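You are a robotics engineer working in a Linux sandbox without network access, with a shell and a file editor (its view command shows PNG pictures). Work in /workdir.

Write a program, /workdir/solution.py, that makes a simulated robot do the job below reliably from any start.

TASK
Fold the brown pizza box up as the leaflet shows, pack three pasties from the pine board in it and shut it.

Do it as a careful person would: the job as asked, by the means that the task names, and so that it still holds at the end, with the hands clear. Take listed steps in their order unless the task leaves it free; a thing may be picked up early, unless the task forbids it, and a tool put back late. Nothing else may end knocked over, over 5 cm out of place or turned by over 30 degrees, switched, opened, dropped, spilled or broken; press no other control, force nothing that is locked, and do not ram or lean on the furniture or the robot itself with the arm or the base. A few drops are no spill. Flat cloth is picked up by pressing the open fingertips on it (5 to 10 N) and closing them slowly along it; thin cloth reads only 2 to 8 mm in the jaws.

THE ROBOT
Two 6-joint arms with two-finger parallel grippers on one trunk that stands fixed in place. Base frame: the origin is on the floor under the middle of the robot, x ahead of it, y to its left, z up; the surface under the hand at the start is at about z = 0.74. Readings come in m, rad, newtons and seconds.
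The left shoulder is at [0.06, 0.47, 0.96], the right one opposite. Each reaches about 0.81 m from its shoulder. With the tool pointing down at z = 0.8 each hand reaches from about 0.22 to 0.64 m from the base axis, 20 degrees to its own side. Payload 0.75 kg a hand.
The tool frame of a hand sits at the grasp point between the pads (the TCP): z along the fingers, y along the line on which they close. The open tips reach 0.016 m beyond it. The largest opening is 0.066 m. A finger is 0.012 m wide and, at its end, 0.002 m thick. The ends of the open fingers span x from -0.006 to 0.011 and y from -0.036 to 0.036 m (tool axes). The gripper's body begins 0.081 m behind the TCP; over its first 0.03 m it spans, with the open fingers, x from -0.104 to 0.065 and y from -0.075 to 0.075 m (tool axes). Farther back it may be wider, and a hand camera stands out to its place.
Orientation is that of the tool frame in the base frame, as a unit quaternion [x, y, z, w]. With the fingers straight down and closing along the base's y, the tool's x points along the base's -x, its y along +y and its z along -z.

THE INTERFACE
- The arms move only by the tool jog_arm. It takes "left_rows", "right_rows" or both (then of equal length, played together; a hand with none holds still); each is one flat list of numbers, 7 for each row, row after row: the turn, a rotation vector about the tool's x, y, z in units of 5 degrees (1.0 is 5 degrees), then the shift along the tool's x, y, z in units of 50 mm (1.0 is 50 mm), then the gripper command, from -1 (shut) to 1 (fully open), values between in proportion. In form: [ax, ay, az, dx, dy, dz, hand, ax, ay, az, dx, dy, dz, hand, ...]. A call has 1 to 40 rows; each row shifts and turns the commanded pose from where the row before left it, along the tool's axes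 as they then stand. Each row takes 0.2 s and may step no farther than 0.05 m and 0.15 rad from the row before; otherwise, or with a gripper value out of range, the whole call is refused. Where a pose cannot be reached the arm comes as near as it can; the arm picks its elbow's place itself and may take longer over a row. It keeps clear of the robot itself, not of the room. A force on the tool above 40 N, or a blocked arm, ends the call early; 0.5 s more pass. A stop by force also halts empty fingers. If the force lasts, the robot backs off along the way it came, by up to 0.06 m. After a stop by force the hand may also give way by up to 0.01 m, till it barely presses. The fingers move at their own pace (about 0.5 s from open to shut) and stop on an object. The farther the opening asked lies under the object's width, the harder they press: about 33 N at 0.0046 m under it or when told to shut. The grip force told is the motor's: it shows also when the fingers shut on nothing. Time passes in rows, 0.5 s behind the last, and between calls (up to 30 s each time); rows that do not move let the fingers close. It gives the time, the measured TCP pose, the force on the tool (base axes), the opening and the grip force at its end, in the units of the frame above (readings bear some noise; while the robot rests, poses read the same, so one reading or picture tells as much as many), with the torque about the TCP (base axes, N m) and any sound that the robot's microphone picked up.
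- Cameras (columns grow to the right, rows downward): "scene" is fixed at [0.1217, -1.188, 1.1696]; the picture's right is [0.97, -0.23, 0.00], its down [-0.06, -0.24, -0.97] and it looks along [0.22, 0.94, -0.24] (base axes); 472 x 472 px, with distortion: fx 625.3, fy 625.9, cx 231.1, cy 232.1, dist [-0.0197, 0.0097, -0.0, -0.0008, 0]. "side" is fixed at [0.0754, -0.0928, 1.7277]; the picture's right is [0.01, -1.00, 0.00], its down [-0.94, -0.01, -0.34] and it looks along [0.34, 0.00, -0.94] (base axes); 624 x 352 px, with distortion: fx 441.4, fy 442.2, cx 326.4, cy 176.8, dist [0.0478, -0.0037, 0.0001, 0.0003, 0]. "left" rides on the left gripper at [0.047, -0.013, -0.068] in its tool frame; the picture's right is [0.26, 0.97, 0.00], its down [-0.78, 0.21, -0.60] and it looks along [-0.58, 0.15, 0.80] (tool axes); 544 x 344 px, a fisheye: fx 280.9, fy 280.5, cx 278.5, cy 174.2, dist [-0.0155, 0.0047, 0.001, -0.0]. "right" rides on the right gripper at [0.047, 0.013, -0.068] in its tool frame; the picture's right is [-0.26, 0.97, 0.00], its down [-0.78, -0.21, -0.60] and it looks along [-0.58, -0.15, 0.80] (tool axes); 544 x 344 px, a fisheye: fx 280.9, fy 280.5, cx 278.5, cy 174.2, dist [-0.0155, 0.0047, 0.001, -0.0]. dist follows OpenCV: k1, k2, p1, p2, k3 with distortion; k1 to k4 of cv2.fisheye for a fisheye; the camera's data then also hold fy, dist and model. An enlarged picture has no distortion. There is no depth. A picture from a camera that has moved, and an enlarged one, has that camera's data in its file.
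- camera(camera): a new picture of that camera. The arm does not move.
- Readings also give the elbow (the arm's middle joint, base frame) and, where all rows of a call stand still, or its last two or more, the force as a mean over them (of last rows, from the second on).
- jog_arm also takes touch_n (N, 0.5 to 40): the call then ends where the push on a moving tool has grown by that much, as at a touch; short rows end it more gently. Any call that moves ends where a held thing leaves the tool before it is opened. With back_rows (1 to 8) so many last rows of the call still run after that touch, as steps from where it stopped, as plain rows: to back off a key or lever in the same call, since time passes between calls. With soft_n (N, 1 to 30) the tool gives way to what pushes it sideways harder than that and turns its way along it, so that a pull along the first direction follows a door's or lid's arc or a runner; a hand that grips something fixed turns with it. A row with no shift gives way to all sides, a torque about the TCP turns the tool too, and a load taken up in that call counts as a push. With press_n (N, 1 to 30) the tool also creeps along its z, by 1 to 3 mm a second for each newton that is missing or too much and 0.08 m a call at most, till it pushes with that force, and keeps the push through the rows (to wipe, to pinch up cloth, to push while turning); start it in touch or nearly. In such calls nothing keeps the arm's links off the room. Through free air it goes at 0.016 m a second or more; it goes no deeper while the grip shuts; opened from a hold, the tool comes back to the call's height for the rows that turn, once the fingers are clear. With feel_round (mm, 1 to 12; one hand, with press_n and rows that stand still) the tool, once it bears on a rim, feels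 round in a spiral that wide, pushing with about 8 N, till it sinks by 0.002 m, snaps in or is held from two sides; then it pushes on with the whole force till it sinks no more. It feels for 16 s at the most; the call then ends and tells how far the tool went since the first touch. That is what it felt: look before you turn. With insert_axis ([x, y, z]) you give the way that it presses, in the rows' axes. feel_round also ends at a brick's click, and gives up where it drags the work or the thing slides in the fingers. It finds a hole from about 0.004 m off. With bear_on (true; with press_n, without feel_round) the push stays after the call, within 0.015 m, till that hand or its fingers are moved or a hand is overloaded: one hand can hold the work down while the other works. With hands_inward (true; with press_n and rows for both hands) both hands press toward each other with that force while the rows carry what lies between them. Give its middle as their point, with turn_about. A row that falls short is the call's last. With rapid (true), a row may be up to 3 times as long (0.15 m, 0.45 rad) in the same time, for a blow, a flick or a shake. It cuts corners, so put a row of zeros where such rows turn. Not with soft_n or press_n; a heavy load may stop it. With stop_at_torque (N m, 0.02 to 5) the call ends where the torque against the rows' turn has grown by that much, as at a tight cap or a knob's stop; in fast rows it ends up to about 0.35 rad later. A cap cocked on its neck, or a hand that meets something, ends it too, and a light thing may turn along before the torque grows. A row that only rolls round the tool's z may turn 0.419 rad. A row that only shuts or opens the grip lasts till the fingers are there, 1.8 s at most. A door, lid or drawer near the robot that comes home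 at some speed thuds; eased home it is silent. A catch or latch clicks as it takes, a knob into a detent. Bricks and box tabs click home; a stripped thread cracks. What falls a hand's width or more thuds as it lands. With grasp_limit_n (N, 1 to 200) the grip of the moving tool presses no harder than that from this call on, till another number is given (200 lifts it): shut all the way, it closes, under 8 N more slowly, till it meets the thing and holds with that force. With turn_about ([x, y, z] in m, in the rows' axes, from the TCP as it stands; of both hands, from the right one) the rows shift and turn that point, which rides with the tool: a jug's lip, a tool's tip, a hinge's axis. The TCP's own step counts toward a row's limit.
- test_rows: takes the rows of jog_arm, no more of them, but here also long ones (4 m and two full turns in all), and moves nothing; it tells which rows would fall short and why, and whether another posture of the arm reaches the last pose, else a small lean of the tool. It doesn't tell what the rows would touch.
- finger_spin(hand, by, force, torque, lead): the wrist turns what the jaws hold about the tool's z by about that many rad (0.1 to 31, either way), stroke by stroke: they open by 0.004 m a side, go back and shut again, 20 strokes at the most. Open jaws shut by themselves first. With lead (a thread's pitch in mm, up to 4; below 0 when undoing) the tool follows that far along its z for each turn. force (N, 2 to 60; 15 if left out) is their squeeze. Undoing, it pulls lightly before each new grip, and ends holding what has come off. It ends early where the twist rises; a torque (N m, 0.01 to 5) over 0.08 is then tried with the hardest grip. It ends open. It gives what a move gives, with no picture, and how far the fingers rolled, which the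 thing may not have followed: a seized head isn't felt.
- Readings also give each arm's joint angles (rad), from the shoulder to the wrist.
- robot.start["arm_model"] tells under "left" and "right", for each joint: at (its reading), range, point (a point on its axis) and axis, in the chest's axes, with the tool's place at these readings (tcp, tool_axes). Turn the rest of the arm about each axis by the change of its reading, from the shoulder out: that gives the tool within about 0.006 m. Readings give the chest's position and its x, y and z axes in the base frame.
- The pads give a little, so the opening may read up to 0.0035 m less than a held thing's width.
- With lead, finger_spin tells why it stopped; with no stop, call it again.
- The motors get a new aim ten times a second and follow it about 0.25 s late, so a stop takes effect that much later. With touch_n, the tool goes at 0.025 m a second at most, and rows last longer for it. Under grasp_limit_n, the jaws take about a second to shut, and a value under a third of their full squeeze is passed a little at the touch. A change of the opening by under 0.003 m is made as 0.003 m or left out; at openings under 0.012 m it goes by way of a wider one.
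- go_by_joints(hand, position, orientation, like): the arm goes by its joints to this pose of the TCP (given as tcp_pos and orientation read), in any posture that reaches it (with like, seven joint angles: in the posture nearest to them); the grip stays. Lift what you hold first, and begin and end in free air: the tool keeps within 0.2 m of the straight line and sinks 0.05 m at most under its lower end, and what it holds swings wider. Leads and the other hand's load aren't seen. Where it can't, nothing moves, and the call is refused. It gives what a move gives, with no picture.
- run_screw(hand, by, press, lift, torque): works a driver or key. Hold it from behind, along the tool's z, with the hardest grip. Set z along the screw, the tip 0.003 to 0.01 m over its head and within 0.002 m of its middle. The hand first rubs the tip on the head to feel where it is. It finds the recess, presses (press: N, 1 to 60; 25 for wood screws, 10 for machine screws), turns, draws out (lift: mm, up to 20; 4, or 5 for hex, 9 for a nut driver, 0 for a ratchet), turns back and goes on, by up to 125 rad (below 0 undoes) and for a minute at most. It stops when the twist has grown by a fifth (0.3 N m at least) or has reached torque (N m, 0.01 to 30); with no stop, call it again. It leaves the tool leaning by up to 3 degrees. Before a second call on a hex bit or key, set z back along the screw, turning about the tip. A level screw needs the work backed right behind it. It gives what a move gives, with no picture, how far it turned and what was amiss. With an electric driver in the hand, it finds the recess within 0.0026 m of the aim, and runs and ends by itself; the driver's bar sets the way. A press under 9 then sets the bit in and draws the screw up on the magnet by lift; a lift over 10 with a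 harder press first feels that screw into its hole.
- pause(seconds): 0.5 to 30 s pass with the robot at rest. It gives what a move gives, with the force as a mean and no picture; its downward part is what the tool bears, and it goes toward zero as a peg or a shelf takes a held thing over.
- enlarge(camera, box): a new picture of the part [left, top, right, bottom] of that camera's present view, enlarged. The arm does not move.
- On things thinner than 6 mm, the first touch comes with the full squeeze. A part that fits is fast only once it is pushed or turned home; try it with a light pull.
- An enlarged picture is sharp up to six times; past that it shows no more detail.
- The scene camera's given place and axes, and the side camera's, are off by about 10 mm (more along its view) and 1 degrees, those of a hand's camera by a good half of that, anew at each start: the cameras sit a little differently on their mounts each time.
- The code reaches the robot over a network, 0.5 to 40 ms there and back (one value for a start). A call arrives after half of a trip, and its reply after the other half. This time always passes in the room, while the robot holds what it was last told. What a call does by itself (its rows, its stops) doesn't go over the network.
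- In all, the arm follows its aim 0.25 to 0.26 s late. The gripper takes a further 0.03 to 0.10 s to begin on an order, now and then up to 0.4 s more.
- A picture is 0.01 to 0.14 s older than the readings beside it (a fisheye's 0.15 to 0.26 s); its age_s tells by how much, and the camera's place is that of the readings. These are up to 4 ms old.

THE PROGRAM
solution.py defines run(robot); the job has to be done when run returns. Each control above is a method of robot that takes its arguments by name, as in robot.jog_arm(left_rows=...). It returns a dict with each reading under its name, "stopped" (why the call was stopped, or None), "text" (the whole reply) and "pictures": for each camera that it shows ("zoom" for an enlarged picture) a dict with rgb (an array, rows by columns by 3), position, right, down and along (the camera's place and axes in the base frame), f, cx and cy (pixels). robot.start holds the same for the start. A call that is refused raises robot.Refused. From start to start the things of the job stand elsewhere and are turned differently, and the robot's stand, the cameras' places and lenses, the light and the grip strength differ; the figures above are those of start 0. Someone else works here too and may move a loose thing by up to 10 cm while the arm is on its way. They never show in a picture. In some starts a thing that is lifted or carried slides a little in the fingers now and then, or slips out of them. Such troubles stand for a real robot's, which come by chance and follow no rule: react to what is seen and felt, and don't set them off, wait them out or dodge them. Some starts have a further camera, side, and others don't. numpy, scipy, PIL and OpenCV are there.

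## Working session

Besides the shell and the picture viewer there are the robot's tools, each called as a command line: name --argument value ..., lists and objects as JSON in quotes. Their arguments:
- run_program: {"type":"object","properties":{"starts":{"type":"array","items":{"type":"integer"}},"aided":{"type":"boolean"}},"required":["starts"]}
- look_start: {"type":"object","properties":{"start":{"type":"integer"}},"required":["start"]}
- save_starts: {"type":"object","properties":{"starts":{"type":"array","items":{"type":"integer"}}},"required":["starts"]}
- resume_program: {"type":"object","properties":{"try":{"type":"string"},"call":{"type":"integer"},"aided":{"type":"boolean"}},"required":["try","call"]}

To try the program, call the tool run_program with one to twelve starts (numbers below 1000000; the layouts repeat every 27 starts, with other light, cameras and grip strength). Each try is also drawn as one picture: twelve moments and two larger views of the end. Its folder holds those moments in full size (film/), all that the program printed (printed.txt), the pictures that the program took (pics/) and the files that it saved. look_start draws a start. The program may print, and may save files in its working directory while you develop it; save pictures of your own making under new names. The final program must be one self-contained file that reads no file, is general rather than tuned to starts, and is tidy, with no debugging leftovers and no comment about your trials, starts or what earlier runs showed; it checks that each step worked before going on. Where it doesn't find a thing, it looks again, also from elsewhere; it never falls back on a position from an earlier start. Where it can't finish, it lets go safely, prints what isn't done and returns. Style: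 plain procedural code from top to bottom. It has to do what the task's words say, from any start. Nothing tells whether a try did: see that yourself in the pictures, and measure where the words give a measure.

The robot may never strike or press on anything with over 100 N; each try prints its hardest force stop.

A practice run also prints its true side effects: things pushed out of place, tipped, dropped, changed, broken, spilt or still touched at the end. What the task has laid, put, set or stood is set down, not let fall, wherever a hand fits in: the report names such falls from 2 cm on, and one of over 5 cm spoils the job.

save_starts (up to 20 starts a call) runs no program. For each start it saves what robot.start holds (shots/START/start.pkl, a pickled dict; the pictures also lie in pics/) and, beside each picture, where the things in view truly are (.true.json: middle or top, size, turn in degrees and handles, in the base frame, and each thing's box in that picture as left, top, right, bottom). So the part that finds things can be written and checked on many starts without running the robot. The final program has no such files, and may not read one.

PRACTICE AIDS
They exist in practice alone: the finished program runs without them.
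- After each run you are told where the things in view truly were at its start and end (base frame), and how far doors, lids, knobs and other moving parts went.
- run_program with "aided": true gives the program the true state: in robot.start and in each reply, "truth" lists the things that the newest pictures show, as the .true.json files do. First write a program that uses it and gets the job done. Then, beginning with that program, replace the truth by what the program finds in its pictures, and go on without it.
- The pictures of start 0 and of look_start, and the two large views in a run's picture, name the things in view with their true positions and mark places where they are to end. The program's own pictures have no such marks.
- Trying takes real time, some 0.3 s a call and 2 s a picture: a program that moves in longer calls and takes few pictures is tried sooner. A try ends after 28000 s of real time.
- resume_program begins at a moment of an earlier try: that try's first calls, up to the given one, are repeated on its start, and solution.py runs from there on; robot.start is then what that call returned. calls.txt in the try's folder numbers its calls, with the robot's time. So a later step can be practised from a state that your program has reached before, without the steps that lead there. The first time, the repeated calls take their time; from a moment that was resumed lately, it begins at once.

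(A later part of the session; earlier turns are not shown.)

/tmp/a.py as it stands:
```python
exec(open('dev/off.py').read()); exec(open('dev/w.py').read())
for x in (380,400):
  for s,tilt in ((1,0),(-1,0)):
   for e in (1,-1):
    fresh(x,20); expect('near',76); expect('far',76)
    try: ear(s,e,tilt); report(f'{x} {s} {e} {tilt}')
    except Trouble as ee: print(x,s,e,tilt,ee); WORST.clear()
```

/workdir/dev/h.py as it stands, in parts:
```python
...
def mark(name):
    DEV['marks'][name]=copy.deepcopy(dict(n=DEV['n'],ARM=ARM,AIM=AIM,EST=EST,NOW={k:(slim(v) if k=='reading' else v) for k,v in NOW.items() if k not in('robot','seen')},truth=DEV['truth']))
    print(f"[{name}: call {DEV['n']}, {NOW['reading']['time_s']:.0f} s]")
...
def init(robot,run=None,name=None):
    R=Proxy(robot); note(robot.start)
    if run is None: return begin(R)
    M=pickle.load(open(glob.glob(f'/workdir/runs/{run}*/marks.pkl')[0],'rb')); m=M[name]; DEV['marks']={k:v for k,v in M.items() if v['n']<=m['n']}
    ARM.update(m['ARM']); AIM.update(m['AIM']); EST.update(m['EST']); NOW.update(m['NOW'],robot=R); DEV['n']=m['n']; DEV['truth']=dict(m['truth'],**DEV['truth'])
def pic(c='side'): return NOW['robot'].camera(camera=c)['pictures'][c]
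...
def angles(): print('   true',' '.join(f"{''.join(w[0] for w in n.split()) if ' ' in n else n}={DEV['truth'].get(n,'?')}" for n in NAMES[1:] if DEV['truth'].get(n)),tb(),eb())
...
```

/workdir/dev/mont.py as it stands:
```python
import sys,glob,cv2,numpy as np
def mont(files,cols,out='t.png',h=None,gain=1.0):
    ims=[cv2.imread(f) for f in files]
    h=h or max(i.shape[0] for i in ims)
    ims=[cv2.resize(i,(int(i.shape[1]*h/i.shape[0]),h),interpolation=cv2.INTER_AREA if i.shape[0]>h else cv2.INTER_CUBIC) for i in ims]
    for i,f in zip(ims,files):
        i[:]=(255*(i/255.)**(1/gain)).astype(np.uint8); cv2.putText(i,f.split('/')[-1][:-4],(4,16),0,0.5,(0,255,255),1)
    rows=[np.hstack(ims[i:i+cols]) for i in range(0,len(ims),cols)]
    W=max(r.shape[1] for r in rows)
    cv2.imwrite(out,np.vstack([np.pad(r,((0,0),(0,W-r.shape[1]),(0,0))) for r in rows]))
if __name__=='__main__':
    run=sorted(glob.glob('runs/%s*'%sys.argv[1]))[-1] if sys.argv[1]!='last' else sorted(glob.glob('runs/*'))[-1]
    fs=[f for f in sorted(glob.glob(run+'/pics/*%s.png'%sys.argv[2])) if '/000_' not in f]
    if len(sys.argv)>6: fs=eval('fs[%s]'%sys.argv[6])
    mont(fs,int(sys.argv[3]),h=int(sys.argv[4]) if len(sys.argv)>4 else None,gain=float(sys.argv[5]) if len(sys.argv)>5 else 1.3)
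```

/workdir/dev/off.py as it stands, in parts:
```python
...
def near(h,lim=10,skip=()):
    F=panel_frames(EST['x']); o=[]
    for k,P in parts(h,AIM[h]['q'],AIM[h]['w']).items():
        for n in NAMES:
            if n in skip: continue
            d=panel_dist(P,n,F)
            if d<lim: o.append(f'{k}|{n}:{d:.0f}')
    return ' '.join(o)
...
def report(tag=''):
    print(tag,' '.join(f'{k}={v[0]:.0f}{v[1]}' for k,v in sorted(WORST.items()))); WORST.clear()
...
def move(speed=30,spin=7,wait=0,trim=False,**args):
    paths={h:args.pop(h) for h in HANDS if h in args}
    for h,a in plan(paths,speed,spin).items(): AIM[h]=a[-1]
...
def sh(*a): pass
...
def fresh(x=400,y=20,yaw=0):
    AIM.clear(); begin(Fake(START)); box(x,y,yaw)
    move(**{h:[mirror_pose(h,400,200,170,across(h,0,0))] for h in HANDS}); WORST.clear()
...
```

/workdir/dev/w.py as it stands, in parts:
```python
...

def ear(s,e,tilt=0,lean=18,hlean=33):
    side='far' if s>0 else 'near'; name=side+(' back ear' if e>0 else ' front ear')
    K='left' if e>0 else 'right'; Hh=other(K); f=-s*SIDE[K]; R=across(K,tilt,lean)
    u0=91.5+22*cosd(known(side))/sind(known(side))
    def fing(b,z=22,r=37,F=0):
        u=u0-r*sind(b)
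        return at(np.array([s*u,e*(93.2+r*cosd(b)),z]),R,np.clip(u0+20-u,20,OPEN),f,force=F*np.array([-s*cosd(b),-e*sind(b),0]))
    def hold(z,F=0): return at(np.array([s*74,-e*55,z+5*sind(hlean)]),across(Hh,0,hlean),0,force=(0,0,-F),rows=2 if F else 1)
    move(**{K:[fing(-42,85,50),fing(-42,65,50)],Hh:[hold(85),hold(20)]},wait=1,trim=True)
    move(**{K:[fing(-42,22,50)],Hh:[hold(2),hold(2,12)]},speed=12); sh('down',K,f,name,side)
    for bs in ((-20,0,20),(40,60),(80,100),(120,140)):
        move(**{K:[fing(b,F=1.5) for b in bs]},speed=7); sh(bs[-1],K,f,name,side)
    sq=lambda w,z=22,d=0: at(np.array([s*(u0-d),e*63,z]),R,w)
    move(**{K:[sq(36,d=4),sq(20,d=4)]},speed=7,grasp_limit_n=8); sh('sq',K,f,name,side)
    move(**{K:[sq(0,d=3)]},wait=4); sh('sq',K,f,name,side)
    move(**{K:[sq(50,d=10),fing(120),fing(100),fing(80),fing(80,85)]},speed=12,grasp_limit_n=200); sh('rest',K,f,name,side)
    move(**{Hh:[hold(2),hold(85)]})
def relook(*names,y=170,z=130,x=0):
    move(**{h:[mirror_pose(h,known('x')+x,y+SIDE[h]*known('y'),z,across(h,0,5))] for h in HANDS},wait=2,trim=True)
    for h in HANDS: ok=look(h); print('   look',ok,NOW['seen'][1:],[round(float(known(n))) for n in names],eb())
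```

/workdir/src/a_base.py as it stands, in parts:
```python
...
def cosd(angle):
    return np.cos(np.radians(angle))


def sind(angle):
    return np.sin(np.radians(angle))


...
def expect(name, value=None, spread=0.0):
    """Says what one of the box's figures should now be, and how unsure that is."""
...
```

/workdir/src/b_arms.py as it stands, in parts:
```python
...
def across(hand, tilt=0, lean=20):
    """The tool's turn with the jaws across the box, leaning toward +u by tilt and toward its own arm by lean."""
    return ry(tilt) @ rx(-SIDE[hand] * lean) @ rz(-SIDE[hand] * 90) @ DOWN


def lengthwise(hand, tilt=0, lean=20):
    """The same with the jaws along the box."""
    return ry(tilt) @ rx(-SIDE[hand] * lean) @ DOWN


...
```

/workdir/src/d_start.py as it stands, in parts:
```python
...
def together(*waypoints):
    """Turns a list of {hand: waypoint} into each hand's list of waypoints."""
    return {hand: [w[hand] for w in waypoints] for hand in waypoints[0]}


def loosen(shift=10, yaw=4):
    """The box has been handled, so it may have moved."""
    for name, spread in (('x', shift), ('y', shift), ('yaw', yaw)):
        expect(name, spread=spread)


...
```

```bash
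cd /workdir; sed -i 's/\[s\*74,-e\*55,/[s*75,-e*25,/; s/def ear(s,e,tilt=0,lean=18,hlean=33)/def ear(s,e,tilt=0,lean=33,hlean=25)/' dev/w.py; python3 /tmp/a.py | tail -4; cat > /tmp/b.py <<'E'
exec(open('dev/off.py').read()); exec(open('dev/w.py').read())
for s in (1,-1):
  for v,l in ((25,25),(20,25),(30,20)):
    fresh(400,20); expect('near',76); expect('far',76); expect('near front ear',95); expect('far front ear',95)
    move(right=[at(np.array([s*75,-v,4]),across('right',0,l),0)]); print(s,v,l,near('right',14,('bottom',)))
E
python3 /tmp/b.py; grep -n "slid4" -A14 runs/037*/printed.txt | cut -c1-150
```

```text
400 1 1 0 hands=14 l limit=20j1 l q5=43 r limit=11j1 r q5=51 stand=222r table=46rcam
400 1 -1 0 hands=14 l limit=17j1 l q5=46 r limit=16j1 r q5=44 stand=223l table=46lcam
400 -1 1 0 hands=14 l limit=40j1 l q5=22 r limit=29j1 r q5=29 stand=39l table=46rcam
400 -1 -1 0 hands=14 l limit=33j1 l q5=26 r limit=37j1 r q5=20 stand=39r table=46lcam
1 25 25 finger-1|far:0 finger-1|far front ear:14 carr-1|far:3 carr-1|far front ear:13 finger+1|far front ear:10 carr+1|far front ear:11 cam|far front ear:1
1 20 25 finger-1|far:0 carr-1|far:3 cam|far front ear:0
1 30 20 finger-1|far:0 finger-1|far front ear:13 carr-1|far:7 finger+1|far front ear:10 carr+1|far front ear:12 cam|far front ear:7
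-1 25 25 finger-1|near front ear:10 carr-1|near front ear:11 finger+1|near:0 finger+1|near front ear:14 carr+1|near:3 carr+1|near front ear:13 cam|near:7 cam|near front ear:4
-1 20 25 finger+1|near:0 carr+1|near:3 cam|near:5 cam|near front ear:1
-1 30 20 finger-1|near front ear:10 carr-1|near front ear:12 finger+1|near:0 finger+1|near front ear:13 carr+1|near:7 cam|near:13 cam|near front ear:8
3:[slid4: call 119, 164 s]
4-121 down [130.0, -130.8, 22.2] F[0, 0, 4] w20 -0.1 74.2 box 403,23,0
5-122 20 [81.0, -124.7, 23.4] F[10, 5, -3] w33 51.9 78.5 box 403,23,0
6-123 60 [60.2, -106.2, 22.6] F[-6, -5, 2] w52 83.1 77.4 box 403,23,0
7-124 100 [59.0, -83.1, 23.1] F[-7, -7, 2] w55 114.1 73.9 box 403,23,0
8-125 140 [76.2, -66.3, 22.3] F[-9, -7, 2] w44 146.0 67.2 box 403,23,0
9-126 sq [82.6, -65.2, 20.9] F[-1, -1, -4] w20 159.4 76.1 box 403,23,0
10-127 sq [90.8, -64.5, 23.0] F[1, -1, 6] w9 172.0 78.8 box 403,23,0
11-128 rest [61.9, -100.9, 83.8] F[1, 1, -4] w56 92.1 72.1 box 403,23,0
12-131 down [130.1, 131.2, 22.8] F[0, -1, 2] w20 -1.0 91.5 box 411,21,1
13-132 20 [79.5, 126.4, 22.5] F[9, -4, -4] w33 11.9 91.9 box 402,11,7
14-133 60 [61.8, 111.2, 22.7] F[-7, 7, 2] w52 44.2 91.9 box 399,7,10
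15-134 100 [60.1, 88.0, 23.1] F[-7, 5, 1] w55 132.5 91.8 box 399,6,10
16-135 140 [72.9, 63.9, 23.7] F[-8, 6, 1] w44 171.4 91.9 box 401,9,8
17-136 sq [79.8, 62.8, 21.2] F[7, -6, -3] w21 171.8 91.9 box 405,13,6
```

```bash
cd /workdir; cat > /tmp/b.py <<'E'
exec(open('dev/off.py').read()); exec(open('dev/w.py').read())
for v,l,kl in ((35,15,25),(25,25,25),(15,30,25),(15,35,20),(25,25,30)):
  for s in (1,-1):
    fresh(400,20); expect('near',76); expect('far',76); expect('near front ear',95); expect('far front ear',95)
    move(right=[at(np.array([s*79,-v,4]),lengthwise('right',0,l),0)],left=[at(np.array([s*80,63,22]),across('left',0,kl),44,-s)]); print(s,v,l,kl,near('right',14,('bottom','near','far')),end=' '); report()
E
python3 /tmp/b.py
```

```text
1 35 15 25 finger-1|far front ear:6 carr-1|far front ear:2  hands=47 l limit=19j1 l q5=50 r limit=7j1 r q5=63 stand=216r table=57rcarr-1
-1 35 15 25 finger-1|near front ear:6 carr-1|near front ear:2  hands=47 l limit=41j1 l q5=24 r limit=28j1 r q5=39 stand=72l table=57rcarr-1
1 25 25 25 finger-1|far front ear:6 carr-1|far front ear:0  hands=53 l limit=19j1 l q5=50 r limit=10j1 r q5=52 stand=217r table=47rcarr-1
-1 25 25 25 finger-1|near front ear:6 carr-1|near front ear:0  hands=53 l limit=41j1 l q5=24 r limit=29j1 r q5=29 stand=72l table=47rcarr-1
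1 15 30 25 finger-1|far front ear:13 carr-1|far front ear:1 body|far front ear:13  hands=55 l limit=19j1 l q5=50 r limit=11j1 r q5=48 stand=217r table=41rcarr-1
-1 15 30 25 finger-1|near front ear:13 carr-1|near front ear:1 body|near front ear:13  hands=55 l limit=41j1 l q5=24 r limit=29j1 r q5=25 stand=72l table=41rcarr-1
1 15 35 20 finger-1|far front ear:10 carr-1|far front ear:0 body|far front ear:10  hands=51 l limit=18j1 l q5=54 r limit=12j1 r q5=44 stand=217r table=36rcarr-1
-1 15 35 20 finger-1|near front ear:10 carr-1|near front ear:0 body|near front ear:10  hands=51 l limit=41j1 l q5=27 r limit=29j1 r q5=23 stand=72l table=36rcarr-1
1 25 25 30 finger-1|far front ear:6 carr-1|far front ear:0  hands=66 l limit=20j1 l q5=47 r limit=10j1 r q5=52 stand=217r table=47rcarr-1
-1 25 25 30 finger-1|near front ear:6 carr-1|near front ear:0  hands=66 l limit=42j1 l q5=22 r limit=29j1 r q5=29 stand=72l table=47rcarr-1
```

```bash
cd /workdir; sed -i 's/\[s\*75,-e\*25,z+5\*sind(hlean)\]),across(Hh,0,hlean)/[s*79,-e*12,z+1]),lengthwise(Hh,0,hlean)/; s/def ear(s,e,tilt=0,lean=33,hlean=25)/def ear(s,e,tilt=0,lean=28,hlean=20)/' dev/w.py; python3 /tmp/a.py | tail -4; sed -i 's/((35,15,25).*):/((12,20,28),):/' /tmp/b.py;  python3 /tmp/b.py
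cat > solution.py <<'E'
exec(open('/workdir/dev/h.py').read()); exec(open('/workdir/dev/w.py').read())
@guarded
def run(robot):
    init(robot,'037','slid4')
    E=[n for n in NAMES if 'ear' in n.split()]
    ear(1,-1); expect('far front ear',88,15); ear(-1,-1); expect('near front ear',88,15); loosen(4,2); relook('near','far',*E); angles(); mark('front ears')
    ear(1,1); expect('far back ear',88,15); ear(-1,1); expect('near back ear',88,15); loosen(4,2); relook('near','far',*E); angles(); mark('ears'); pic()
E
sed -i "s/speed=7); sh(bs\[-1\],K,f,name,side)/speed=7); bs[-1] in (20,140) and sh(bs[-1],K,f,name,side)/" dev/w.py
```

```text
400 1 1 0 hands=47 l limit=19j1 l q5=45 r limit=5j1 r q5=60 stand=219r table=51rcarr-1
400 1 -1 0 hands=47 l limit=13j1 l q5=53 r limit=16j1 r q5=46 stand=219l table=51lcarr+1
400 -1 1 0 hands=47 l limit=40j1 l q5=19 r limit=26j1 r q5=35 stand=39l table=51rcarr-1
400 -1 -1 0 hands=48 l limit=31j1 l q5=31 r limit=37j1 r q5=18 stand=39r table=51lcarr+1
1 12 20 28   hands=46 l limit=20j1 l q5=48 r limit=5j1 r q5=60 stand=216r table=52rcarr-1
-1 12 20 28   hands=46 l limit=41j1 l q5=22 r limit=26j1 r q5=35 stand=72l table=52rcarr-1
```

resume_program --try "037_start9" --call 119 --aided true

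```text
start 9: the program ran to its end; ended at 254 s after 47 calls; force stops 0; side effects: none; picture: runs/038_start9/film.png
truly, at the start (base frame, m): brown pizza box middle [0.42, -0.002, 0.741], turned -29.0 degrees; pasty middle [0.419, -0.313, 0.764], turned -91.0 degrees; brown pizza box inside top [0.421, 0.0, 0.743], turned -29.0 degrees; pasty middle [0.499, -0.307, 0.764], turned -83.0 degrees; pasty middle [0.339, -0.319, 0.764], turned -80.0 degrees; brown pizza box left front ear middle [0.259, -0.053, 0.741], turned to -0.0 degrees (shut 90.0, open 0.0); brown pizza box left side middle [0.319, 0.054, 0.741], turned to 0.0 degrees (shut 90.0, open 0.0); brown pizza box front wall middle [0.361, -0.107, 0.741], turned to -0.0 degrees (shut 90.0, open 0.0); brown pizza box wall top middle [0.348, -0.131, 0.741], turned to -0.0 degrees (shut 90.0, open 0.0); brown pizza box inner wall middle [0.335, -0.155, 0.741], turned to 0.0 degrees (shut 90.0, open 0.0); brown pizza box left back ear middle [0.378, 0.159, 0.741], turned to 0.0 degrees (shut 90.0, open 0.0); brown pizza box back wall middle [0.479, 0.104, 0.741], turned to -0.0 degrees (shut 90.0, open 0.0); brown pizza box right front ear middle [0.461, -0.165, 0.741], turned to -0.0 degrees (shut 90.0, open 0.0); brown pizza box right side middle [0.521, -0.058, 0.741], turned to 0.0 degrees (shut 90.0, open 0.0); pine board middle [0.419, -0.313, 0.746], turned -86.0 degrees; brown pizza box right back ear middle [0.579, 0.047, 0.741], turned to 0.0 degrees (shut 90.0, open 0.0)
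truly, at the end (base frame, m): brown pizza box middle [0.403, 0.021, 0.741], turned 0.0 degrees; pasty middle [0.419, -0.313, 0.764], turned -91.0 degrees; brown pizza box inside top [0.403, 0.022, 0.743], turned 0.0 degrees; pasty middle [0.499, -0.307, 0.764], turned -83.0 degrees; pasty middle [0.339, -0.319, 0.764], turned -80.0 degrees; brown pizza box inner wall middle [0.404, -0.155, 0.742], turned to 0.0 degrees (shut 90.0, open 0.0); brown pizza box wall top middle [0.404, -0.128, 0.742], turned to 0.0 degrees (shut 90.0, open 0.0); brown pizza box back wall middle [0.402, 0.141, 0.742], turned to 0.0 degrees (shut 90.0, open 0.0); brown pizza box left back ear middle [0.331, 0.112, 0.771], turned to 91.7 degrees (shut 90.0, open 0.0); brown pizza box right back ear middle [0.475, 0.113, 0.773], turned to 92.5 degrees (shut 90.0, open 0.0); brown pizza box front wall middle [0.404, -0.1, 0.742], turned to 0.1 degrees (shut 90.0, open 0.0); brown pizza box right front ear middle [0.474, -0.07, 0.773], turned to 93.5 degrees (shut 90.0, open 0.0); brown pizza box left front ear middle [0.334, -0.071, 0.772], turned to 93.3 degrees (shut 90.0, open 0.0); brown pizza box lid middle [0.401, 0.257, 0.742], turned to -0.0 degrees (shut 90.0, open 0.0); brown pizza box left lid wing middle [0.295, 0.259, 0.742], turned to 0.4 degrees (shut 90.0, open 0.0); brown pizza box right lid wing middle [0.507, 0.261, 0.742], turned to 0.3 degrees (shut 90.0, open 0.0)
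truly, parts that move: brown pizza box left front ear turns from 90 (shut) to 0 (open) degrees: -0 at the start, -8 to 172 on the way, 93.3 at the end; brown pizza box left side turns from 90 (shut) to 0 (open) degrees: 0 at the start, 0 to 79.8 on the way, 75.7 at the end; brown pizza box front wall turns from 90 (shut) to 0 (open) degrees: -0 at the start, -0 to 0.1 on the way, 0.1 at the end; brown pizza box wall top turns from 90 (shut) to 0 (open) degrees: -0 at the start, -0 to -0 on the way, 0 at the end; brown pizza box inner wall turns from 90 (shut) to 0 (open) degrees: 0 at the start, 0 to 0 on the way, 0 at the end; brown pizza box left back ear turns from 90 (shut) to 0 (open) degrees: 0 at the start, -8.7 to 172 on the way, 91.7 at the end; brown pizza box back wall turns from 90 (shut) to 0 (open) degrees: -0 at the start, -0 to 0.1 on the way, 0 at the end; brown pizza box right front ear turns from 90 (shut) to 0 (open) degrees: -0 at the start, -0.1 to 172 on the way, 93.5 at the end
121 down [129.0, -131.4, 21.0] F[-7, -4, 3] w20 -0.1 74.2 box 403,22,0
122 20 [82.9, -124.3, 23.4] F[8, 3, -4] w32 48.7 75.5 box 403,22,0
125 140 [77.8, -64.7, 23.6] F[-8, -6, 2] w43 147.1 67.2 box 403,22,0
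126 sq [86.3, -63.0, 22.4] F[8, 5, -4] w19 162.5 74.0 box 403,22,0
127 sq [92.3, -63.2, 23.0] F[-7, -5, 3] w11 172.0 75.7 box 403,22,0
128 rest [61.7, -98.9, 84.9] F[2, 2, -5] w57 93.6 72.0 box 403,22,0
131 down [-130.1, -130.7, 21.9] F[0, 0, 2] w20 -8.0 75.8 box 404,21,0
132 20 [-78.9, -129.6, 22.9] F[-5, -3, 3] w32 44.7 77.6 box 404,21,0
135 140 [-76.5, -63.2, 20.9] F[-3, -4, 3] w44 152.0 70.7 box 404,21,0
136 sq [-81.7, -63.5, 21.6] F[-2, -3, 3] w19 161.1 76.9 box 404,21,0
137 sq [-88.9, -62.5, 20.7] F[2, 3, 0] w10 172.0 77.8 box 404,21,0
138 rest [-60.2, -100.0, 83.3] F[0, 0, -5] w55 93.4 75.2 box 404,21,0
   look True (160, 3) [78, 75, 91, -9, 90, -1] est 401.7,20.9,-0.0
   look True (209, 1) [78, 75, 91, -9, 90, -1] est 401.5,20.6,-0.1
   true front=0.1 flap=0.4 near=75.2 nfe=93.4 nbe=-8.7 nw=0.5 far=71.9 ffe=93.5 fbe=-0.1 fw=0.3 box 404,21,0 est 401.5,20.6,-0.1
[front ears: call 142, 209 s]
144 down [130.8, 131.0, 22.2] F[0, 0, 2] w20 -0.1 71.9 box 404,21,0
145 20 [80.8, 126.5, 21.6] F[8, -2, -3] w33 49.5 72.8 box 404,21,0
148 140 [76.4, 66.7, 23.4] F[-7, 4, 2] w43 145.1 67.4 box 404,21,0
149 sq [84.0, 64.9, 21.6] F[6, -4, 0] w20 160.3 72.9 box 403,21,0
150 sq [91.0, 65.6, 22.6] F[-6, 3, 1] w12 172.0 73.3 box 403,21,1
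151 rest [61.9, 100.1, 83.8] F[1, -1, -4] w58 92.6 72.3 box 403,21,1
154 down [-129.4, 134.6, 20.6] F[0, -1, 2] w20 -8.7 75.2 box 402,21,1
155 20 [-80.8, 130.9, 20.9] F[-4, 3, 3] w32 41.0 79.6 box 402,21,1
158 140 [-76.4, 64.6, 19.3] F[-3, 4, 2] w44 147.7 72.1 box 402,21,1
159 sq [-82.2, 64.7, 20.7] F[-3, 4, 2] w19 158.0 78.9 box 402,21,1
160 sq [-90.8, 63.3, 19.7] F[3, -4, 0] w9 172.0 79.8 box 403,20,0
161 rest [-59.5, 98.3, 81.6] F[0, 0, -4] w57 91.7 75.7 box 403,20,0
   look True (162, 5) [78, 75, 91, 87, 91, 87] est 400.6,20.6,0.6
   look True (211, 0) [78, 75, 91, 86, 91, 88] est 400.3,20.0,0.5
   true front=0.1 flap=0.4 near=75.7 nfe=93.3 nbe=91.7 nw=0.4 far=72.3 ffe=93.5 fbe=92.5 fw=0.3 box 403,21,0 est 400.3,20.0,0.5
[ears: call 165, 253 s]
```

```bash
cd /workdir; ls runs/038*/pics | tail -8; python3 - <<'E'
import sys; sys.path.insert(0,'dev')
from mont import *
fs=sorted(glob.glob('runs/038*/pics/*.png'))[-3:]
mont(fs,3,h=344,gain=1.3)
E
```

```text
181_right.json
181_right.png
206_left.json
206_left.png
207_right.json
207_right.png
208_side.json
208_side.png
```

View /workdir/t.png

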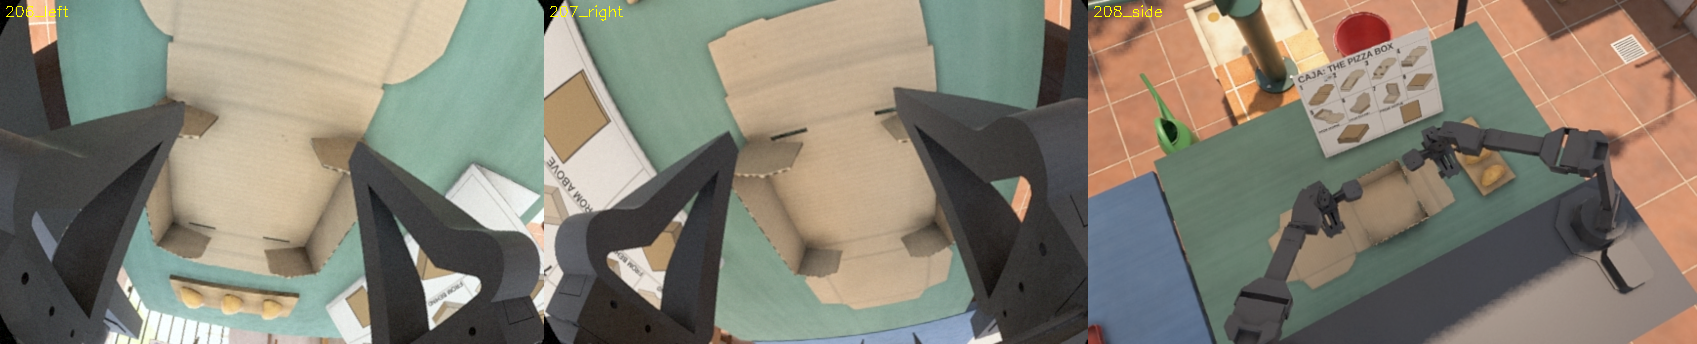

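```bash
cd /workdir; cat >> dev/w.py <<'E'

FR=('front','rim','inner')
def grip_wall(h,s,v,z,w,pitch=0,F=(0,0,0),rows=1,lean=20,tilt=0):
    return at(np.array([s*92,v,z]),across(h,tilt,lean+SIDE[h]*pitch),w,force=F,rows=rows)
def front_up(u=-15,vh=45):
    G=lambda z,w,**k: grip_wall('left',-1,vh,z,w,**k)
    def hook(v,z,F=(0,0),lean=35): return at(np.array([u,v,z]),lengthwise('right',0,lean),OPEN,-1,force=(0,*F))
    move(left=[G(90,44),G(65,44)],right=[hook(-212,90),hook(-212,45)],wait=1,trim=True)
    move(left=[G(24,44),G(24,0,rows=3)],speed=12,wait=2); sh('grip','left',0,'near')
    move(left=[G(34,0,pitch=6)],right=[hook(-212,5)],speed=8,spin=2,wait=1); sh('tip','right',-1,*FR); pic('scene')
    move(right=[hook(-182,5)],speed=8); sh('in','right',-1,*FR)
    move(left=[G(24,0),G(24,0,F=(0,0,-12),rows=2)],speed=4,spin=2); sh('down','right',-1,*FR)
    for v,z,F in ((-160,7,(2,0)),(-138,11,(2,0)),(-125,25,(3,2)),(-110,36,(4,1)),(-98,38,(5,0))):
        move(right=[hook(v,z,F)],left=[G(24,0,F=(0,-F[0]*.6,-12))],speed=6); sh(v,'right',-1,*FR)
    move(right=[hook(-125,30),hook(-160,35),hook(-200,45),hook(-240,60)],left=[G(24,0,F=(0,0,-12))],speed=12); sh('rest','right',-1,*FR)
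def front_roll(u=-15,vh=45):
    G=lambda z,w,**k: grip_wall('left',-1,vh,z,w,**k)
    def I(v,z,lean,w,F=(0,0)): return at(np.array([u,v,z]),lengthwise('right',0,lean),w,1,force=(0,*F))
    move(right=[I(-190,100,25,30),I(-190,75,25,30)])
    for a in ((-120,74,25,40,(2,0)),(-100,78,27,50,(3,0)),(-80,73,30,54,(3,-2)),(-74,62,30,52,(2,-3)),(-62,56,27,43,(2,-4)),(-62,42,20,40,(1,-4)),(-68,28,10,32,(0,-3)),(-78,20,4,22,(0,-2))):
        move(right=[I(*a)],speed=6,spin=3); sh(a[:2],'right',1,*FR,'near front ear','far front ear','near','far')
    move(right=[at(np.array([u,-93,18]),lengthwise('right',0,0),0)],wait=4,grasp_limit_n=25); sh('sq','right',1,*FR,'near front ear','far front ear','near','far')
    move(right=[at(np.array([u,-90,z]),lengthwise('right',0,0),40,rows=2) for z in (18,90)],speed=15,grasp_limit_n=200); sh('rest','right',1,*FR,'near front ear','far front ear','near','far')
    move(left=[G(24,0),G(24,30,rows=2),G(90,30)],speed=15)
E
cat > /tmp/a.py <<'E'
exec(open('dev/off.py').read()); exec(open('dev/w.py').read())
for x in (400,):
    fresh(x,20); expect('near',76); expect('far',76)
    front_up(); report('up'); front_roll(); report('roll')
E
python3 /tmp/a.py
cat > solution.py <<'E'
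exec(open('/workdir/dev/h.py').read()); exec(open('/workdir/dev/w.py').read())
@guarded
def run(robot):
    init(robot,'038','ears')
    front_up(); mark('front up'); pic('scene'); front_roll(); mark('front'); pic(); angles()
E
```

```text
up hands=49 l limit=38j1 l q5=26 r limit=36j1 r q5=32 stand=83l table=37rcarr-1
roll hands=32 l limit=38j1 l q5=30 r limit=24j1 r q5=34 stand=89l table=73rcarr-1
```

resume_program --try "038_start9" --call 165 --aided true

```text
start 9: the program ran to its end; ended at 294 s after 26 calls; force stops 0; side effects: none; picture: runs/039_start9/film.png
truly, at the start (base frame, m): brown pizza box middle [0.42, -0.002, 0.741], turned -29.0 degrees; pasty middle [0.419, -0.313, 0.764], turned -91.0 degrees; brown pizza box inside top [0.421, 0.0, 0.743], turned -29.0 degrees; pasty middle [0.499, -0.307, 0.764], turned -83.0 degrees; pasty middle [0.339, -0.319, 0.764], turned -80.0 degrees; brown pizza box left front ear middle [0.259, -0.053, 0.741], turned to -0.0 degrees (shut 90.0, open 0.0); brown pizza box left side middle [0.319, 0.054, 0.741], turned to 0.0 degrees (shut 90.0, open 0.0); brown pizza box front wall middle [0.361, -0.107, 0.741], turned to -0.0 degrees (shut 90.0, open 0.0); brown pizza box wall top middle [0.348, -0.131, 0.741], turned to -0.0 degrees (shut 90.0, open 0.0); brown pizza box inner wall middle [0.335, -0.155, 0.741], turned to 0.0 degrees (shut 90.0, open 0.0); brown pizza box left back ear middle [0.378, 0.159, 0.741], turned to 0.0 degrees (shut 90.0, open 0.0); brown pizza box back wall middle [0.479, 0.104, 0.741], turned to -0.0 degrees (shut 90.0, open 0.0); brown pizza box right front ear middle [0.461, -0.165, 0.741], turned to -0.0 degrees (shut 90.0, open 0.0); brown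 pizza box right side middle [0.521, -0.058, 0.741], turned to 0.0 degrees (shut 90.0, open 0.0); pine board middle [0.419, -0.313, 0.746], turned -86.0 degrees; brown pizza box right back ear middle [0.579, 0.047, 0.741], turned to 0.0 degrees (shut 90.0, open 0.0)
truly, at the end (base frame, m): brown pizza box middle [0.404, 0.06, 0.741], turned 1.0 degrees; pasty middle [0.419, -0.313, 0.764], turned -91.0 degrees; brown pizza box inside top [0.404, 0.062, 0.743], turned 1.0 degrees; pasty middle [0.499, -0.307, 0.764], turned -83.0 degrees; pasty middle [0.339, -0.319, 0.764], turned -80.0 degrees; brown pizza box inner wall middle [0.407, -0.09, 0.799], turned to 1.3 degrees (shut 90.0, open 0.0); brown pizza box wall top middle [0.406, -0.072, 0.779], turned to 1.3 degrees (shut 90.0, open 0.0); brown pizza box left side middle [0.307, 0.059, 0.765], turned to 77.0 degrees (shut 90.0, open 0.0); brown pizza box front wall middle [0.406, -0.053, 0.759], turned to 45.8 degrees (shut 90.0, open 0.0); brown pizza box left front ear middle [0.337, -0.032, 0.771], turned to 93.1 degrees (shut 90.0, open 0.0); brown pizza box left back ear middle [0.332, 0.152, 0.771], turned to 91.4 degrees (shut 90.0, open 0.0); brown pizza box right front ear middle [0.477, -0.03, 0.773], turned to 93.2 degrees (shut 90.0, open 0.0); brown pizza box back wall middle [0.402, 0.181, 0.741], turned to -0.0 degrees (shut 90.0, open 0.0); brown pizza box right side middle [0.503, 0.062, 0.765], turned to 72.3 degrees (shut 90.0, open 0.0); brown pizza box right back ear middle [0.476, 0.154, 0.773], turned to 92.3 degrees (shut 90.0, open 0.0); brown pizza box left lid wing middle [0.295, 0.298, 0.742], turned to 0.4 degrees (shut 90.0, open 0.0)
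truly, parts that move: brown pizza box left front ear turns from 90 (shut) to 0 (open) degrees: -0 at the start, -8 to 172 on the way, 93.1 at the end; brown pizza box left side turns from 90 (shut) to 0 (open) degrees: 0 at the start, 0 to 90.9 on the way, 77 at the end; brown pizza box front wall turns from 90 (shut) to 0 (open) degrees: -0 at the start, -0 to 90.6 on the way, 45.8 at the end; brown pizza box wall top turns from 90 (shut) to 0 (open) degrees: -0 at the start, -0 to 13 on the way, 1.3 at the end; brown pizza box inner wall turns from 90 (shut) to 0 (open) degrees: 0 at the start, 0 to 11.8 on the way, 1.3 at the end; brown pizza box left back ear turns from 90 (shut) to 0 (open) degrees: 0 at the start, -8.7 to 172 on the way, 91.4 at the end; brown pizza box back wall turns from 90 (shut) to 0 (open) degrees: -0 at the start, -0 to 2.8 on the way, -0 at the end; brown pizza box right front ear turns from 90 (shut) to 0 (open) degrees: -0 at the start, -0.1 to 172 on the way, 93.2 at the end
167 grip [-91.9, 46.8, 23.6] F[0, 1, 4] w2 88.5 box 403,21,1
168 tip [-14.8, -213.7, 4.0] F[-4, -2, 3] w66 0.1 0.0 -0.0 box 402,20,0 tilt5 z11
170 in [-16.4, -182.5, 4.0] F[-3, -3, 2] w66 0.0 0.0 -0.0 box 401,20,0 tilt5 z12
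171 down [-16.2, -182.7, 3.2] F[-3, -3, 2] w66 8.2 4.0 3.3 box 403,22,1
172 -160 [-12.5, -164.3, 5.1] F[-4, -7, 2] w66 13.1 8.5 7.5 box 404,24,2
173 -138 [-9.6, -145.4, 8.9] F[-3, -8, 3] w66 19.3 13.0 11.8 box 404,24,2
174 -125 [-16.3, -124.9, 22.8] F[-1, -4, -5] w66 43.1 3.1 2.8 box 404,24,2
175 -110 [-16.4, -108.3, 33.3] F[3, -4, -7] w66 69.3 1.3 1.4 box 404,24,2
176 -98 [-17.6, -95.2, 37.4] F[-3, -9, 1] w66 90.6 1.3 1.4 box 404,24,2 tilt2 z3
177 rest [-15.6, -240.4, 57.5] F[5, 4, -4] w66 42.9 1.3 1.3 box 404,24,2
[front up: call 177, 276 s]
180 (-120, 74) [-17.8, -116.2, 73.3] F[-4, -4, 1] w39 47.8 1.3 1.3 93.3 93.4 89.3 72.3 box 404,24,2
181 (-100, 78) [-21.5, -92.1, 78.4] F[-5, -4, 2] w50 54.6 1.5 1.4 93.3 93.4 89.3 72.3 box 404,24,2
182 (-80, 73) [-21.4, -73.9, 72.1] F[-2, -4, 2] w53 62.4 1.5 1.3 93.3 93.4 89.2 72.3 box 404,24,2
183 (-74, 62) [-20.0, -71.7, 57.2] F[-3, -4, 2] w53 56.9 1.3 1.3 93.3 93.4 89.2 72.3 box 404,24,2
184 (-62, 56) [-18.5, -65.0, 49.3] F[-5, -8, 3] w44 74.3 1.2 1.2 93.3 93.4 89.2 72.3 box 404,24,2
185 (-62, 42) [-16.9, -65.3, 35.3] F[-5, -7, 2] w41 69.7 1.2 1.2 93.3 93.4 89.2 72.3 box 404,24,2
186 (-68, 28) [-15.5, -71.6, 22.5] F[-6, -6, 2] w33 71.5 2.2 1.6 93.3 93.4 89.2 72.3 box 404,24,2
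187 (-78, 20) [-14.8, -80.2, 15.7] F[-4, -6, 2] w22 76.2 2.9 2.3 93.3 93.4 89.2 72.3 box 404,24,2
188 sq [-15.0, -93.3, 15.3] F[-4, -7, 0] w2 89.1 1.2 1.2 93.3 93.4 89.4 72.3 box 404,24,2
189 rest [-16.0, -70.5, 86.1] F[1, 0, -5] w40 78.5 3.1 2.6 93.3 93.3 89.0 72.3 box 404,24,2
[front: call 190, 294 s]
   true front=45.8 rim=1.3 inner=1.3 flap=0.4 near=77.0 nfe=93.1 nbe=91.4 nw=0.4 far=72.3 ffe=93.2 fbe=92.3 fw=0.3 box 404,60,1 est 400.3,20.0,0.5
```

```bash
cd /workdir; sed -i 's/move(right=\[I(-190,100,25,30),I(-190,75,25,30)\])/move(right=[I(-200,54,25,24),I(-150,54,25,24)],speed=15)/; s/for a in ((-120,74,25,40,(2,0)),/for a in ((-130,62,25,30,(2,0)),(-115,72,25,40,(2,0)),/' dev/w.py
cat > solution.py <<'E'
exec(open('/workdir/dev/h.py').read()); exec(open('/workdir/dev/w.py').read())
@guarded
def run(robot):
    init(robot,'039','front up'); expect('y',23,2); expect('x',401.5,2); expect('yaw',1.5,1)
    front_roll(); mark('front'); pic(); angles()
E
```

```text
(no output)
```

resume_program --try "039_start9" --call 177 --aided true

```text
start 9: the program ran to its end; ended at 296 s after 14 calls; force stops 0; side effects: none; picture: runs/040_start9/film.png
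truly, at the start (base frame, m): brown pizza box middle [0.42, -0.002, 0.741], turned -29.0 degrees; pasty middle [0.419, -0.313, 0.764], turned -91.0 degrees; brown pizza box inside top [0.421, 0.0, 0.743], turned -29.0 degrees; pasty middle [0.499, -0.307, 0.764], turned -83.0 degrees; pasty middle [0.339, -0.319, 0.764], turned -80.0 degrees; brown pizza box left front ear middle [0.259, -0.053, 0.741], turned to -0.0 degrees (shut 90.0, open 0.0); brown pizza box left side middle [0.319, 0.054, 0.741], turned to 0.0 degrees (shut 90.0, open 0.0); brown pizza box front wall middle [0.361, -0.107, 0.741], turned to -0.0 degrees (shut 90.0, open 0.0); brown pizza box wall top middle [0.348, -0.131, 0.741], turned to -0.0 degrees (shut 90.0, open 0.0); brown pizza box inner wall middle [0.335, -0.155, 0.741], turned to 0.0 degrees (shut 90.0, open 0.0); brown pizza box left back ear middle [0.378, 0.159, 0.741], turned to 0.0 degrees (shut 90.0, open 0.0); brown pizza box back wall middle [0.479, 0.104, 0.741], turned to -0.0 degrees (shut 90.0, open 0.0); brown pizza box right front ear middle [0.461, -0.165, 0.741], turned to -0.0 degrees (shut 90.0, open 0.0); brown pizza box right side middle [0.521, -0.058, 0.741], turned to 0.0 degrees (shut 90.0, open 0.0); pine board middle [0.419, -0.313, 0.746], turned -86.0 degrees; brown pizza box right back ear middle [0.579, 0.047, 0.741], turned to 0.0 degrees (shut 90.0, open 0.0)
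truly, at the end (base frame, m): brown pizza box middle [0.406, 0.027, 0.741], turned 3.0 degrees; pasty middle [0.419, -0.313, 0.764], turned -91.0 degrees; brown pizza box inside top [0.406, 0.029, 0.743], turned 3.0 degrees; pasty middle [0.499, -0.307, 0.764], turned -83.0 degrees; pasty middle [0.339, -0.319, 0.764], turned -80.0 degrees; brown pizza box inner wall middle [0.413, -0.093, 0.809], turned to 8.0 degrees (shut 90.0, open 0.0); brown pizza box wall top middle [0.413, -0.098, 0.783], turned to 42.9 degrees (shut 90.0, open 0.0); brown pizza box left back ear middle [0.331, 0.116, 0.771], turned to 91.6 degrees (shut 90.0, open 0.0); brown pizza box front wall middle [0.412, -0.084, 0.761], turned to 52.3 degrees (shut 90.0, open 0.0); brown pizza box left front ear middle [0.343, -0.068, 0.771], turned to 93.3 degrees (shut 90.0, open 0.0); brown pizza box left side middle [0.31, 0.022, 0.765], turned to 77.0 degrees (shut 90.0, open 0.0); brown pizza box right front ear middle [0.481, -0.061, 0.772], turned to 93.5 degrees (shut 90.0, open 0.0); brown pizza box back wall middle [0.4, 0.148, 0.742], turned to 0.1 degrees (shut 90.0, open 0.0); brown pizza box right side middle [0.504, 0.032, 0.765], turned to 74.9 degrees (shut 90.0, open 0.0); brown pizza box right back ear middle [0.473, 0.123, 0.772], turned to 92.4 degrees (shut 90.0, open 0.0); brown pizza box left lid wing middle [0.288, 0.26, 0.742], turned to 0.4 degrees (shut 90.0, open 0.0)
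truly, parts that move: brown pizza box left front ear turns from 90 (shut) to 0 (open) degrees: -0 at the start, -0 to 115.8 on the way, 93.3 at the end; brown pizza box left side turns from 90 (shut) to 0 (open) degrees: 0 at the start, 0 to 90.9 on the way, 77 at the end; brown pizza box front wall turns from 90 (shut) to 0 (open) degrees: -0 at the start, -0 to 91.6 on the way, 52.3 at the end; brown pizza box wall top turns from 90 (shut) to 0 (open) degrees: -0 at the start, -0 to 80.5 on the way, 42.9 at the end; brown pizza box inner wall turns from 90 (shut) to 0 (open) degrees: 0 at the start, 0 to 21.1 on the way, 8 at the end; brown pizza box left back ear turns from 90 (shut) to 0 (open) degrees: 0 at the start, 0 to 91.7 on the way, 91.6 at the end; brown pizza box back wall turns from 90 (shut) to 0 (open) degrees: -0 at the start, -0 to 2.8 on the way, 0.1 at the end; brown pizza box right front ear turns from 90 (shut) to 0 (open) degrees: -0 at the start, -0 to 123.8 on the way, 93.5 at the end
179 (-130, 62) [-17.7, -125.5, 62.0] F[-4, -5, 2] w30 71.9 3.0 2.5 93.3 93.4 89.3 72.3 box 405,24,2
180 (-115, 72) [-19.2, -110.9, 70.0] F[0, -1, -4] w39 79.8 3.5 3.0 93.3 93.4 89.3 72.3 box 405,24,2
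181 (-100, 78) [-19.9, -94.9, 77.5] F[-4, -5, 1] w50 90.6 4.9 3.5 93.3 93.4 89.3 72.3 box 404,24,2
182 (-80, 73) [-19.1, -76.1, 71.6] F[-6, -8, 4] w55 91.5 29.6 11.8 113.4 99.7 89.0 72.3 box 405,25,2
183 (-74, 62) [-19.2, -69.9, 63.9] F[-4, -5, 7] w52 91.4 47.3 11.9 112.3 107.2 89.0 73.7 box 405,25,2
184 (-62, 56) [-18.2, -63.3, 53.6] F[-6, -9, 7] w42 91.5 69.0 11.6 115.4 118.7 88.9 81.7 box 405,25,2
185 (-62, 42) [-17.5, -61.5, 46.7] F[-8, -11, 16] w39 91.6 80.5 11.6 115.7 123.3 89.0 89.5 box 405,25,2
186 (-68, 28) [-16.8, -60.5, 45.2] F[-14, -16, 26] w35 91.5 80.2 14.6 115.8 123.8 89.9 91.0 box 405,26,3
187 (-78, 20) [-16.6, -60.6, 44.0] F[-13, -15, 27] w34 91.5 76.7 20.8 115.5 123.7 90.4 91.7 box 405,26,3
188 sq [-16.7, -60.6, 44.3] F[-11, -12, 26] w34 91.4 76.7 21.1 115.3 123.2 90.5 91.7 box 406,26,3
189 rest [-15.9, -69.8, 88.7] F[1, 1, -4] w40 54.6 43.2 8.0 93.3 93.7 90.0 74.9 box 406,27,3
[front: call 190, 296 s]
   true front=52.3 rim=42.9 inner=8.0 back=0.1 flap=0.4 near=77.0 nfe=93.3 nbe=91.6 nw=0.4 far=74.9 ffe=93.5 fbe=92.4 fw=0.3 box 406,27,3 est 401.5,23.0,1.5
```

```bash
cd /workdir; cat > solution.py <<'E'
exec(open('/workdir/dev/h.py').read()); exec(open('/workdir/dev/w.py').read())
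@guarded
def run(robot):
    init(robot,'034','near set')
    s=-1;K='right';Hh='left';fk=1;lean=15;hlean=30;R=across(K,-18,lean);name='near'
    def hook(u,z,F=(0,0,0),rows=1): return at(np.array([s*u,SIDE[K]*85,z+5*sind(lean)]),R,OPEN,fk,force=F,rows=rows)
    def hold(z,F=0,Fu=0): return at(np.array([-s*10,SIDE[Hh]*15,z+5*sind(hlean)]),across(Hh,0,hlean),0,force=(s*Fu,0,-F),rows=2 if F and not Fu else 1)
    def on(a,r,off,Fu,Fz): return {K:hook(91.5+r*cosd(a)+off*sind(a),1.5+r*sind(a)-off*cosd(a),(-s*Fu,0,Fz)),Hh:hold(2,18,0.6*Fu)}
    move(**{Hh:[hold(2),hold(2,18)],K:[hook(148,3),hook(136,3)]},speed=8)
    P=((20,43,10,4,1),(30,42,9,6,3),(45,39,6,6,4),(60,35,3,6,3),(80,32,2,6,1),(100,32,2,7,-1),(120,32,2,7,-4),(135,32,2,6,-6),(145,32,2,6,-9),(153,32,2,5,-12))
    def rel():
        move(**together(*[on(a,32,2,max(0,min(6,(a-85)*0.08))*sind(a),max(0,min(6,(a-85)*0.08))*cosd(a)) for a in range(135,40,-20)]),speed=10,wait=1); sh('  rest',None,0,name,'near front ear'); print(NOW['reading']['time_s'])
    move(**together(*[on(*p) for p in P[:8]]),speed=5); sh('135',K,fk,name); rel()
    move(wait=25,**{Hh:[hold(2,18)]}); sh('  rest later',None,0,name)
    move(**together(*[on(*p) for p in P[3:8]]),speed=8); sh('135',K,fk,name); rel()
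    move(**together(*[on(*p) for p in P[3:8]]),speed=8); NOW['reading']=NOW['robot'].pause(seconds=10); pic('left'); sh('135 10s',K,fk,name); rel()
    move(**together(*[on(*p) for p in P[3:8]]),speed=8); NOW['reading']=NOW['robot'].pause(seconds=25); pic('left'); sh('135 25s',K,fk,name); rel()
    move(wait=35,**{Hh:[hold(2,18)]}); sh('  rest later',None,0,name)
E
```

```text
(no output)
```

resume_program --try "034_start9" --call 56 --aided true

```text
start 9: the program ran to its end; ended at 153 s after 15 calls; force stops 0; side effects: oven box is still touched; picture: runs/041_start9/film.png
truly, at the start (base frame, m): brown pizza box middle [0.42, -0.002, 0.741], turned -29.0 degrees; pasty middle [0.419, -0.313, 0.764], turned -91.0 degrees; brown pizza box inside top [0.421, 0.0, 0.743], turned -29.0 degrees; pasty middle [0.499, -0.307, 0.764], turned -83.0 degrees; pasty middle [0.339, -0.319, 0.764], turned -80.0 degrees; brown pizza box left front ear middle [0.259, -0.053, 0.741], turned to -0.0 degrees (shut 90.0, open 0.0); brown pizza box left side middle [0.319, 0.054, 0.741], turned to 0.0 degrees (shut 90.0, open 0.0); brown pizza box front wall middle [0.361, -0.107, 0.741], turned to -0.0 degrees (shut 90.0, open 0.0); brown pizza box wall top middle [0.348, -0.131, 0.741], turned to -0.0 degrees (shut 90.0, open 0.0); brown pizza box inner wall middle [0.335, -0.155, 0.741], turned to 0.0 degrees (shut 90.0, open 0.0); brown pizza box left back ear middle [0.378, 0.159, 0.741], turned to 0.0 degrees (shut 90.0, open 0.0); brown pizza box back wall middle [0.479, 0.104, 0.741], turned to -0.0 degrees (shut 90.0, open 0.0); brown pizza box right front ear middle [0.461, -0.165, 0.741], turned to -0.0 degrees (shut 90.0, open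 0.0); brown pizza box right side middle [0.521, -0.058, 0.741], turned to 0.0 degrees (shut 90.0, open 0.0); pine board middle [0.419, -0.313, 0.746], turned -86.0 degrees; brown pizza box right back ear middle [0.579, 0.047, 0.741], turned to 0.0 degrees (shut 90.0, open 0.0)
truly, at the end (base frame, m): brown pizza box middle [0.442, 0.022, 0.741], turned 1.0 degrees; pasty middle [0.419, -0.313, 0.764], turned -91.0 degrees; brown pizza box inside top [0.442, 0.023, 0.743], turned 1.0 degrees; pasty middle [0.499, -0.307, 0.764], turned -83.0 degrees; pasty middle [0.339, -0.319, 0.764], turned -80.0 degrees; brown pizza box left front ear middle [0.35, -0.102, 0.765], turned to 0.8 degrees (shut 90.0, open 0.0); brown pizza box left side middle [0.348, 0.02, 0.766], turned to 84.0 degrees (shut 90.0, open 0.0); brown pizza box back wall middle [0.44, 0.142, 0.742], turned to 0.2 degrees (shut 90.0, open 0.0); brown pizza box front wall middle [0.443, -0.099, 0.741], turned to -0.0 degrees (shut 90.0, open 0.0); brown pizza box right side middle [0.557, 0.023, 0.742], turned to 0.3 degrees (shut 90.0, open 0.0); brown pizza box wall top middle [0.444, -0.126, 0.742], turned to 0.0 degrees (shut 90.0, open 0.0); brown pizza box inner wall middle [0.444, -0.153, 0.742], turned to 0.9 degrees (shut 90.0, open 0.0); brown pizza box left back ear middle [0.346, 0.141, 0.765], turned to -0.2 degrees (shut 90.0, open 0.0); brown pizza box right back ear middle [0.556, 0.144, 0.742], turned to 0.5 degrees (shut 90.0, open 0.0); brown pizza box right front ear middle [0.559, -0.099, 0.742], turned to -0.0 degrees (shut 90.0, open 0.0); brown pizza box lid middle [0.438, 0.258, 0.742], turned to -0.2 degrees (shut 90.0, open 0.0)
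truly, parts that move: brown pizza box left front ear turns from 90 (shut) to 0 (open) degrees: -0 at the start, -10.2 to 1.2 on the way, 0.8 at the end; brown pizza box left side turns from 90 (shut) to 0 (open) degrees: 0 at the start, 0 to 140.9 on the way, 84 at the end; brown pizza box front wall turns from 90 (shut) to 0 (open) degrees: -0 at the start, -0 to 0.1 on the way, -0 at the end; brown pizza box wall top turns from 90 (shut) to 0 (open) degrees: -0 at the start, -0 to 0.1 on the way, 0 at the end; brown pizza box inner wall turns from 90 (shut) to 0 (open) degrees: 0 at the start, 0 to 1 on the way, 0.9 at the end; brown pizza box left back ear turns from 90 (shut) to 0 (open) degrees: 0 at the start, -13.3 to 0.4 on the way, -0.2 at the end; brown pizza box back wall turns from 90 (shut) to 0 (open) degrees: -0 at the start, -0 to 0.3 on the way, 0.2 at the end; brown pizza box right front ear turns from 90 (shut) to 0 (open) degrees: -0 at the start, -0 to -0 on the way, -0 at the end
58 135 [-63.9, -88.8, 26.5] F[-9, -4, 7] w66 135.7 box 441,21,0
59   rest 69.3 -1.2 box 441,21,0
88.0
60   rest later 69.3 box 441,21,0
61 135 [-62.1, -92.5, 26.7] F[-12, -8, 12] w66 137.5 box 441,21,0
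62   rest 73.7 1.2 box 441,21,0
98.8
65 135 10s [-60.0, -93.1, 26.9] F[-8, -4, 9] w66 139.9 box 441,22,1
66   rest 83.1 0.6 box 441,22,1
114.4
69 135 25s [-58.1, -93.5, 27.1] F[-8, -3, 10] w66 140.9 box 442,22,1
70   rest 84.0 0.8 box 442,22,1
144.9
71   rest later 84.0 box 442,22,1
```

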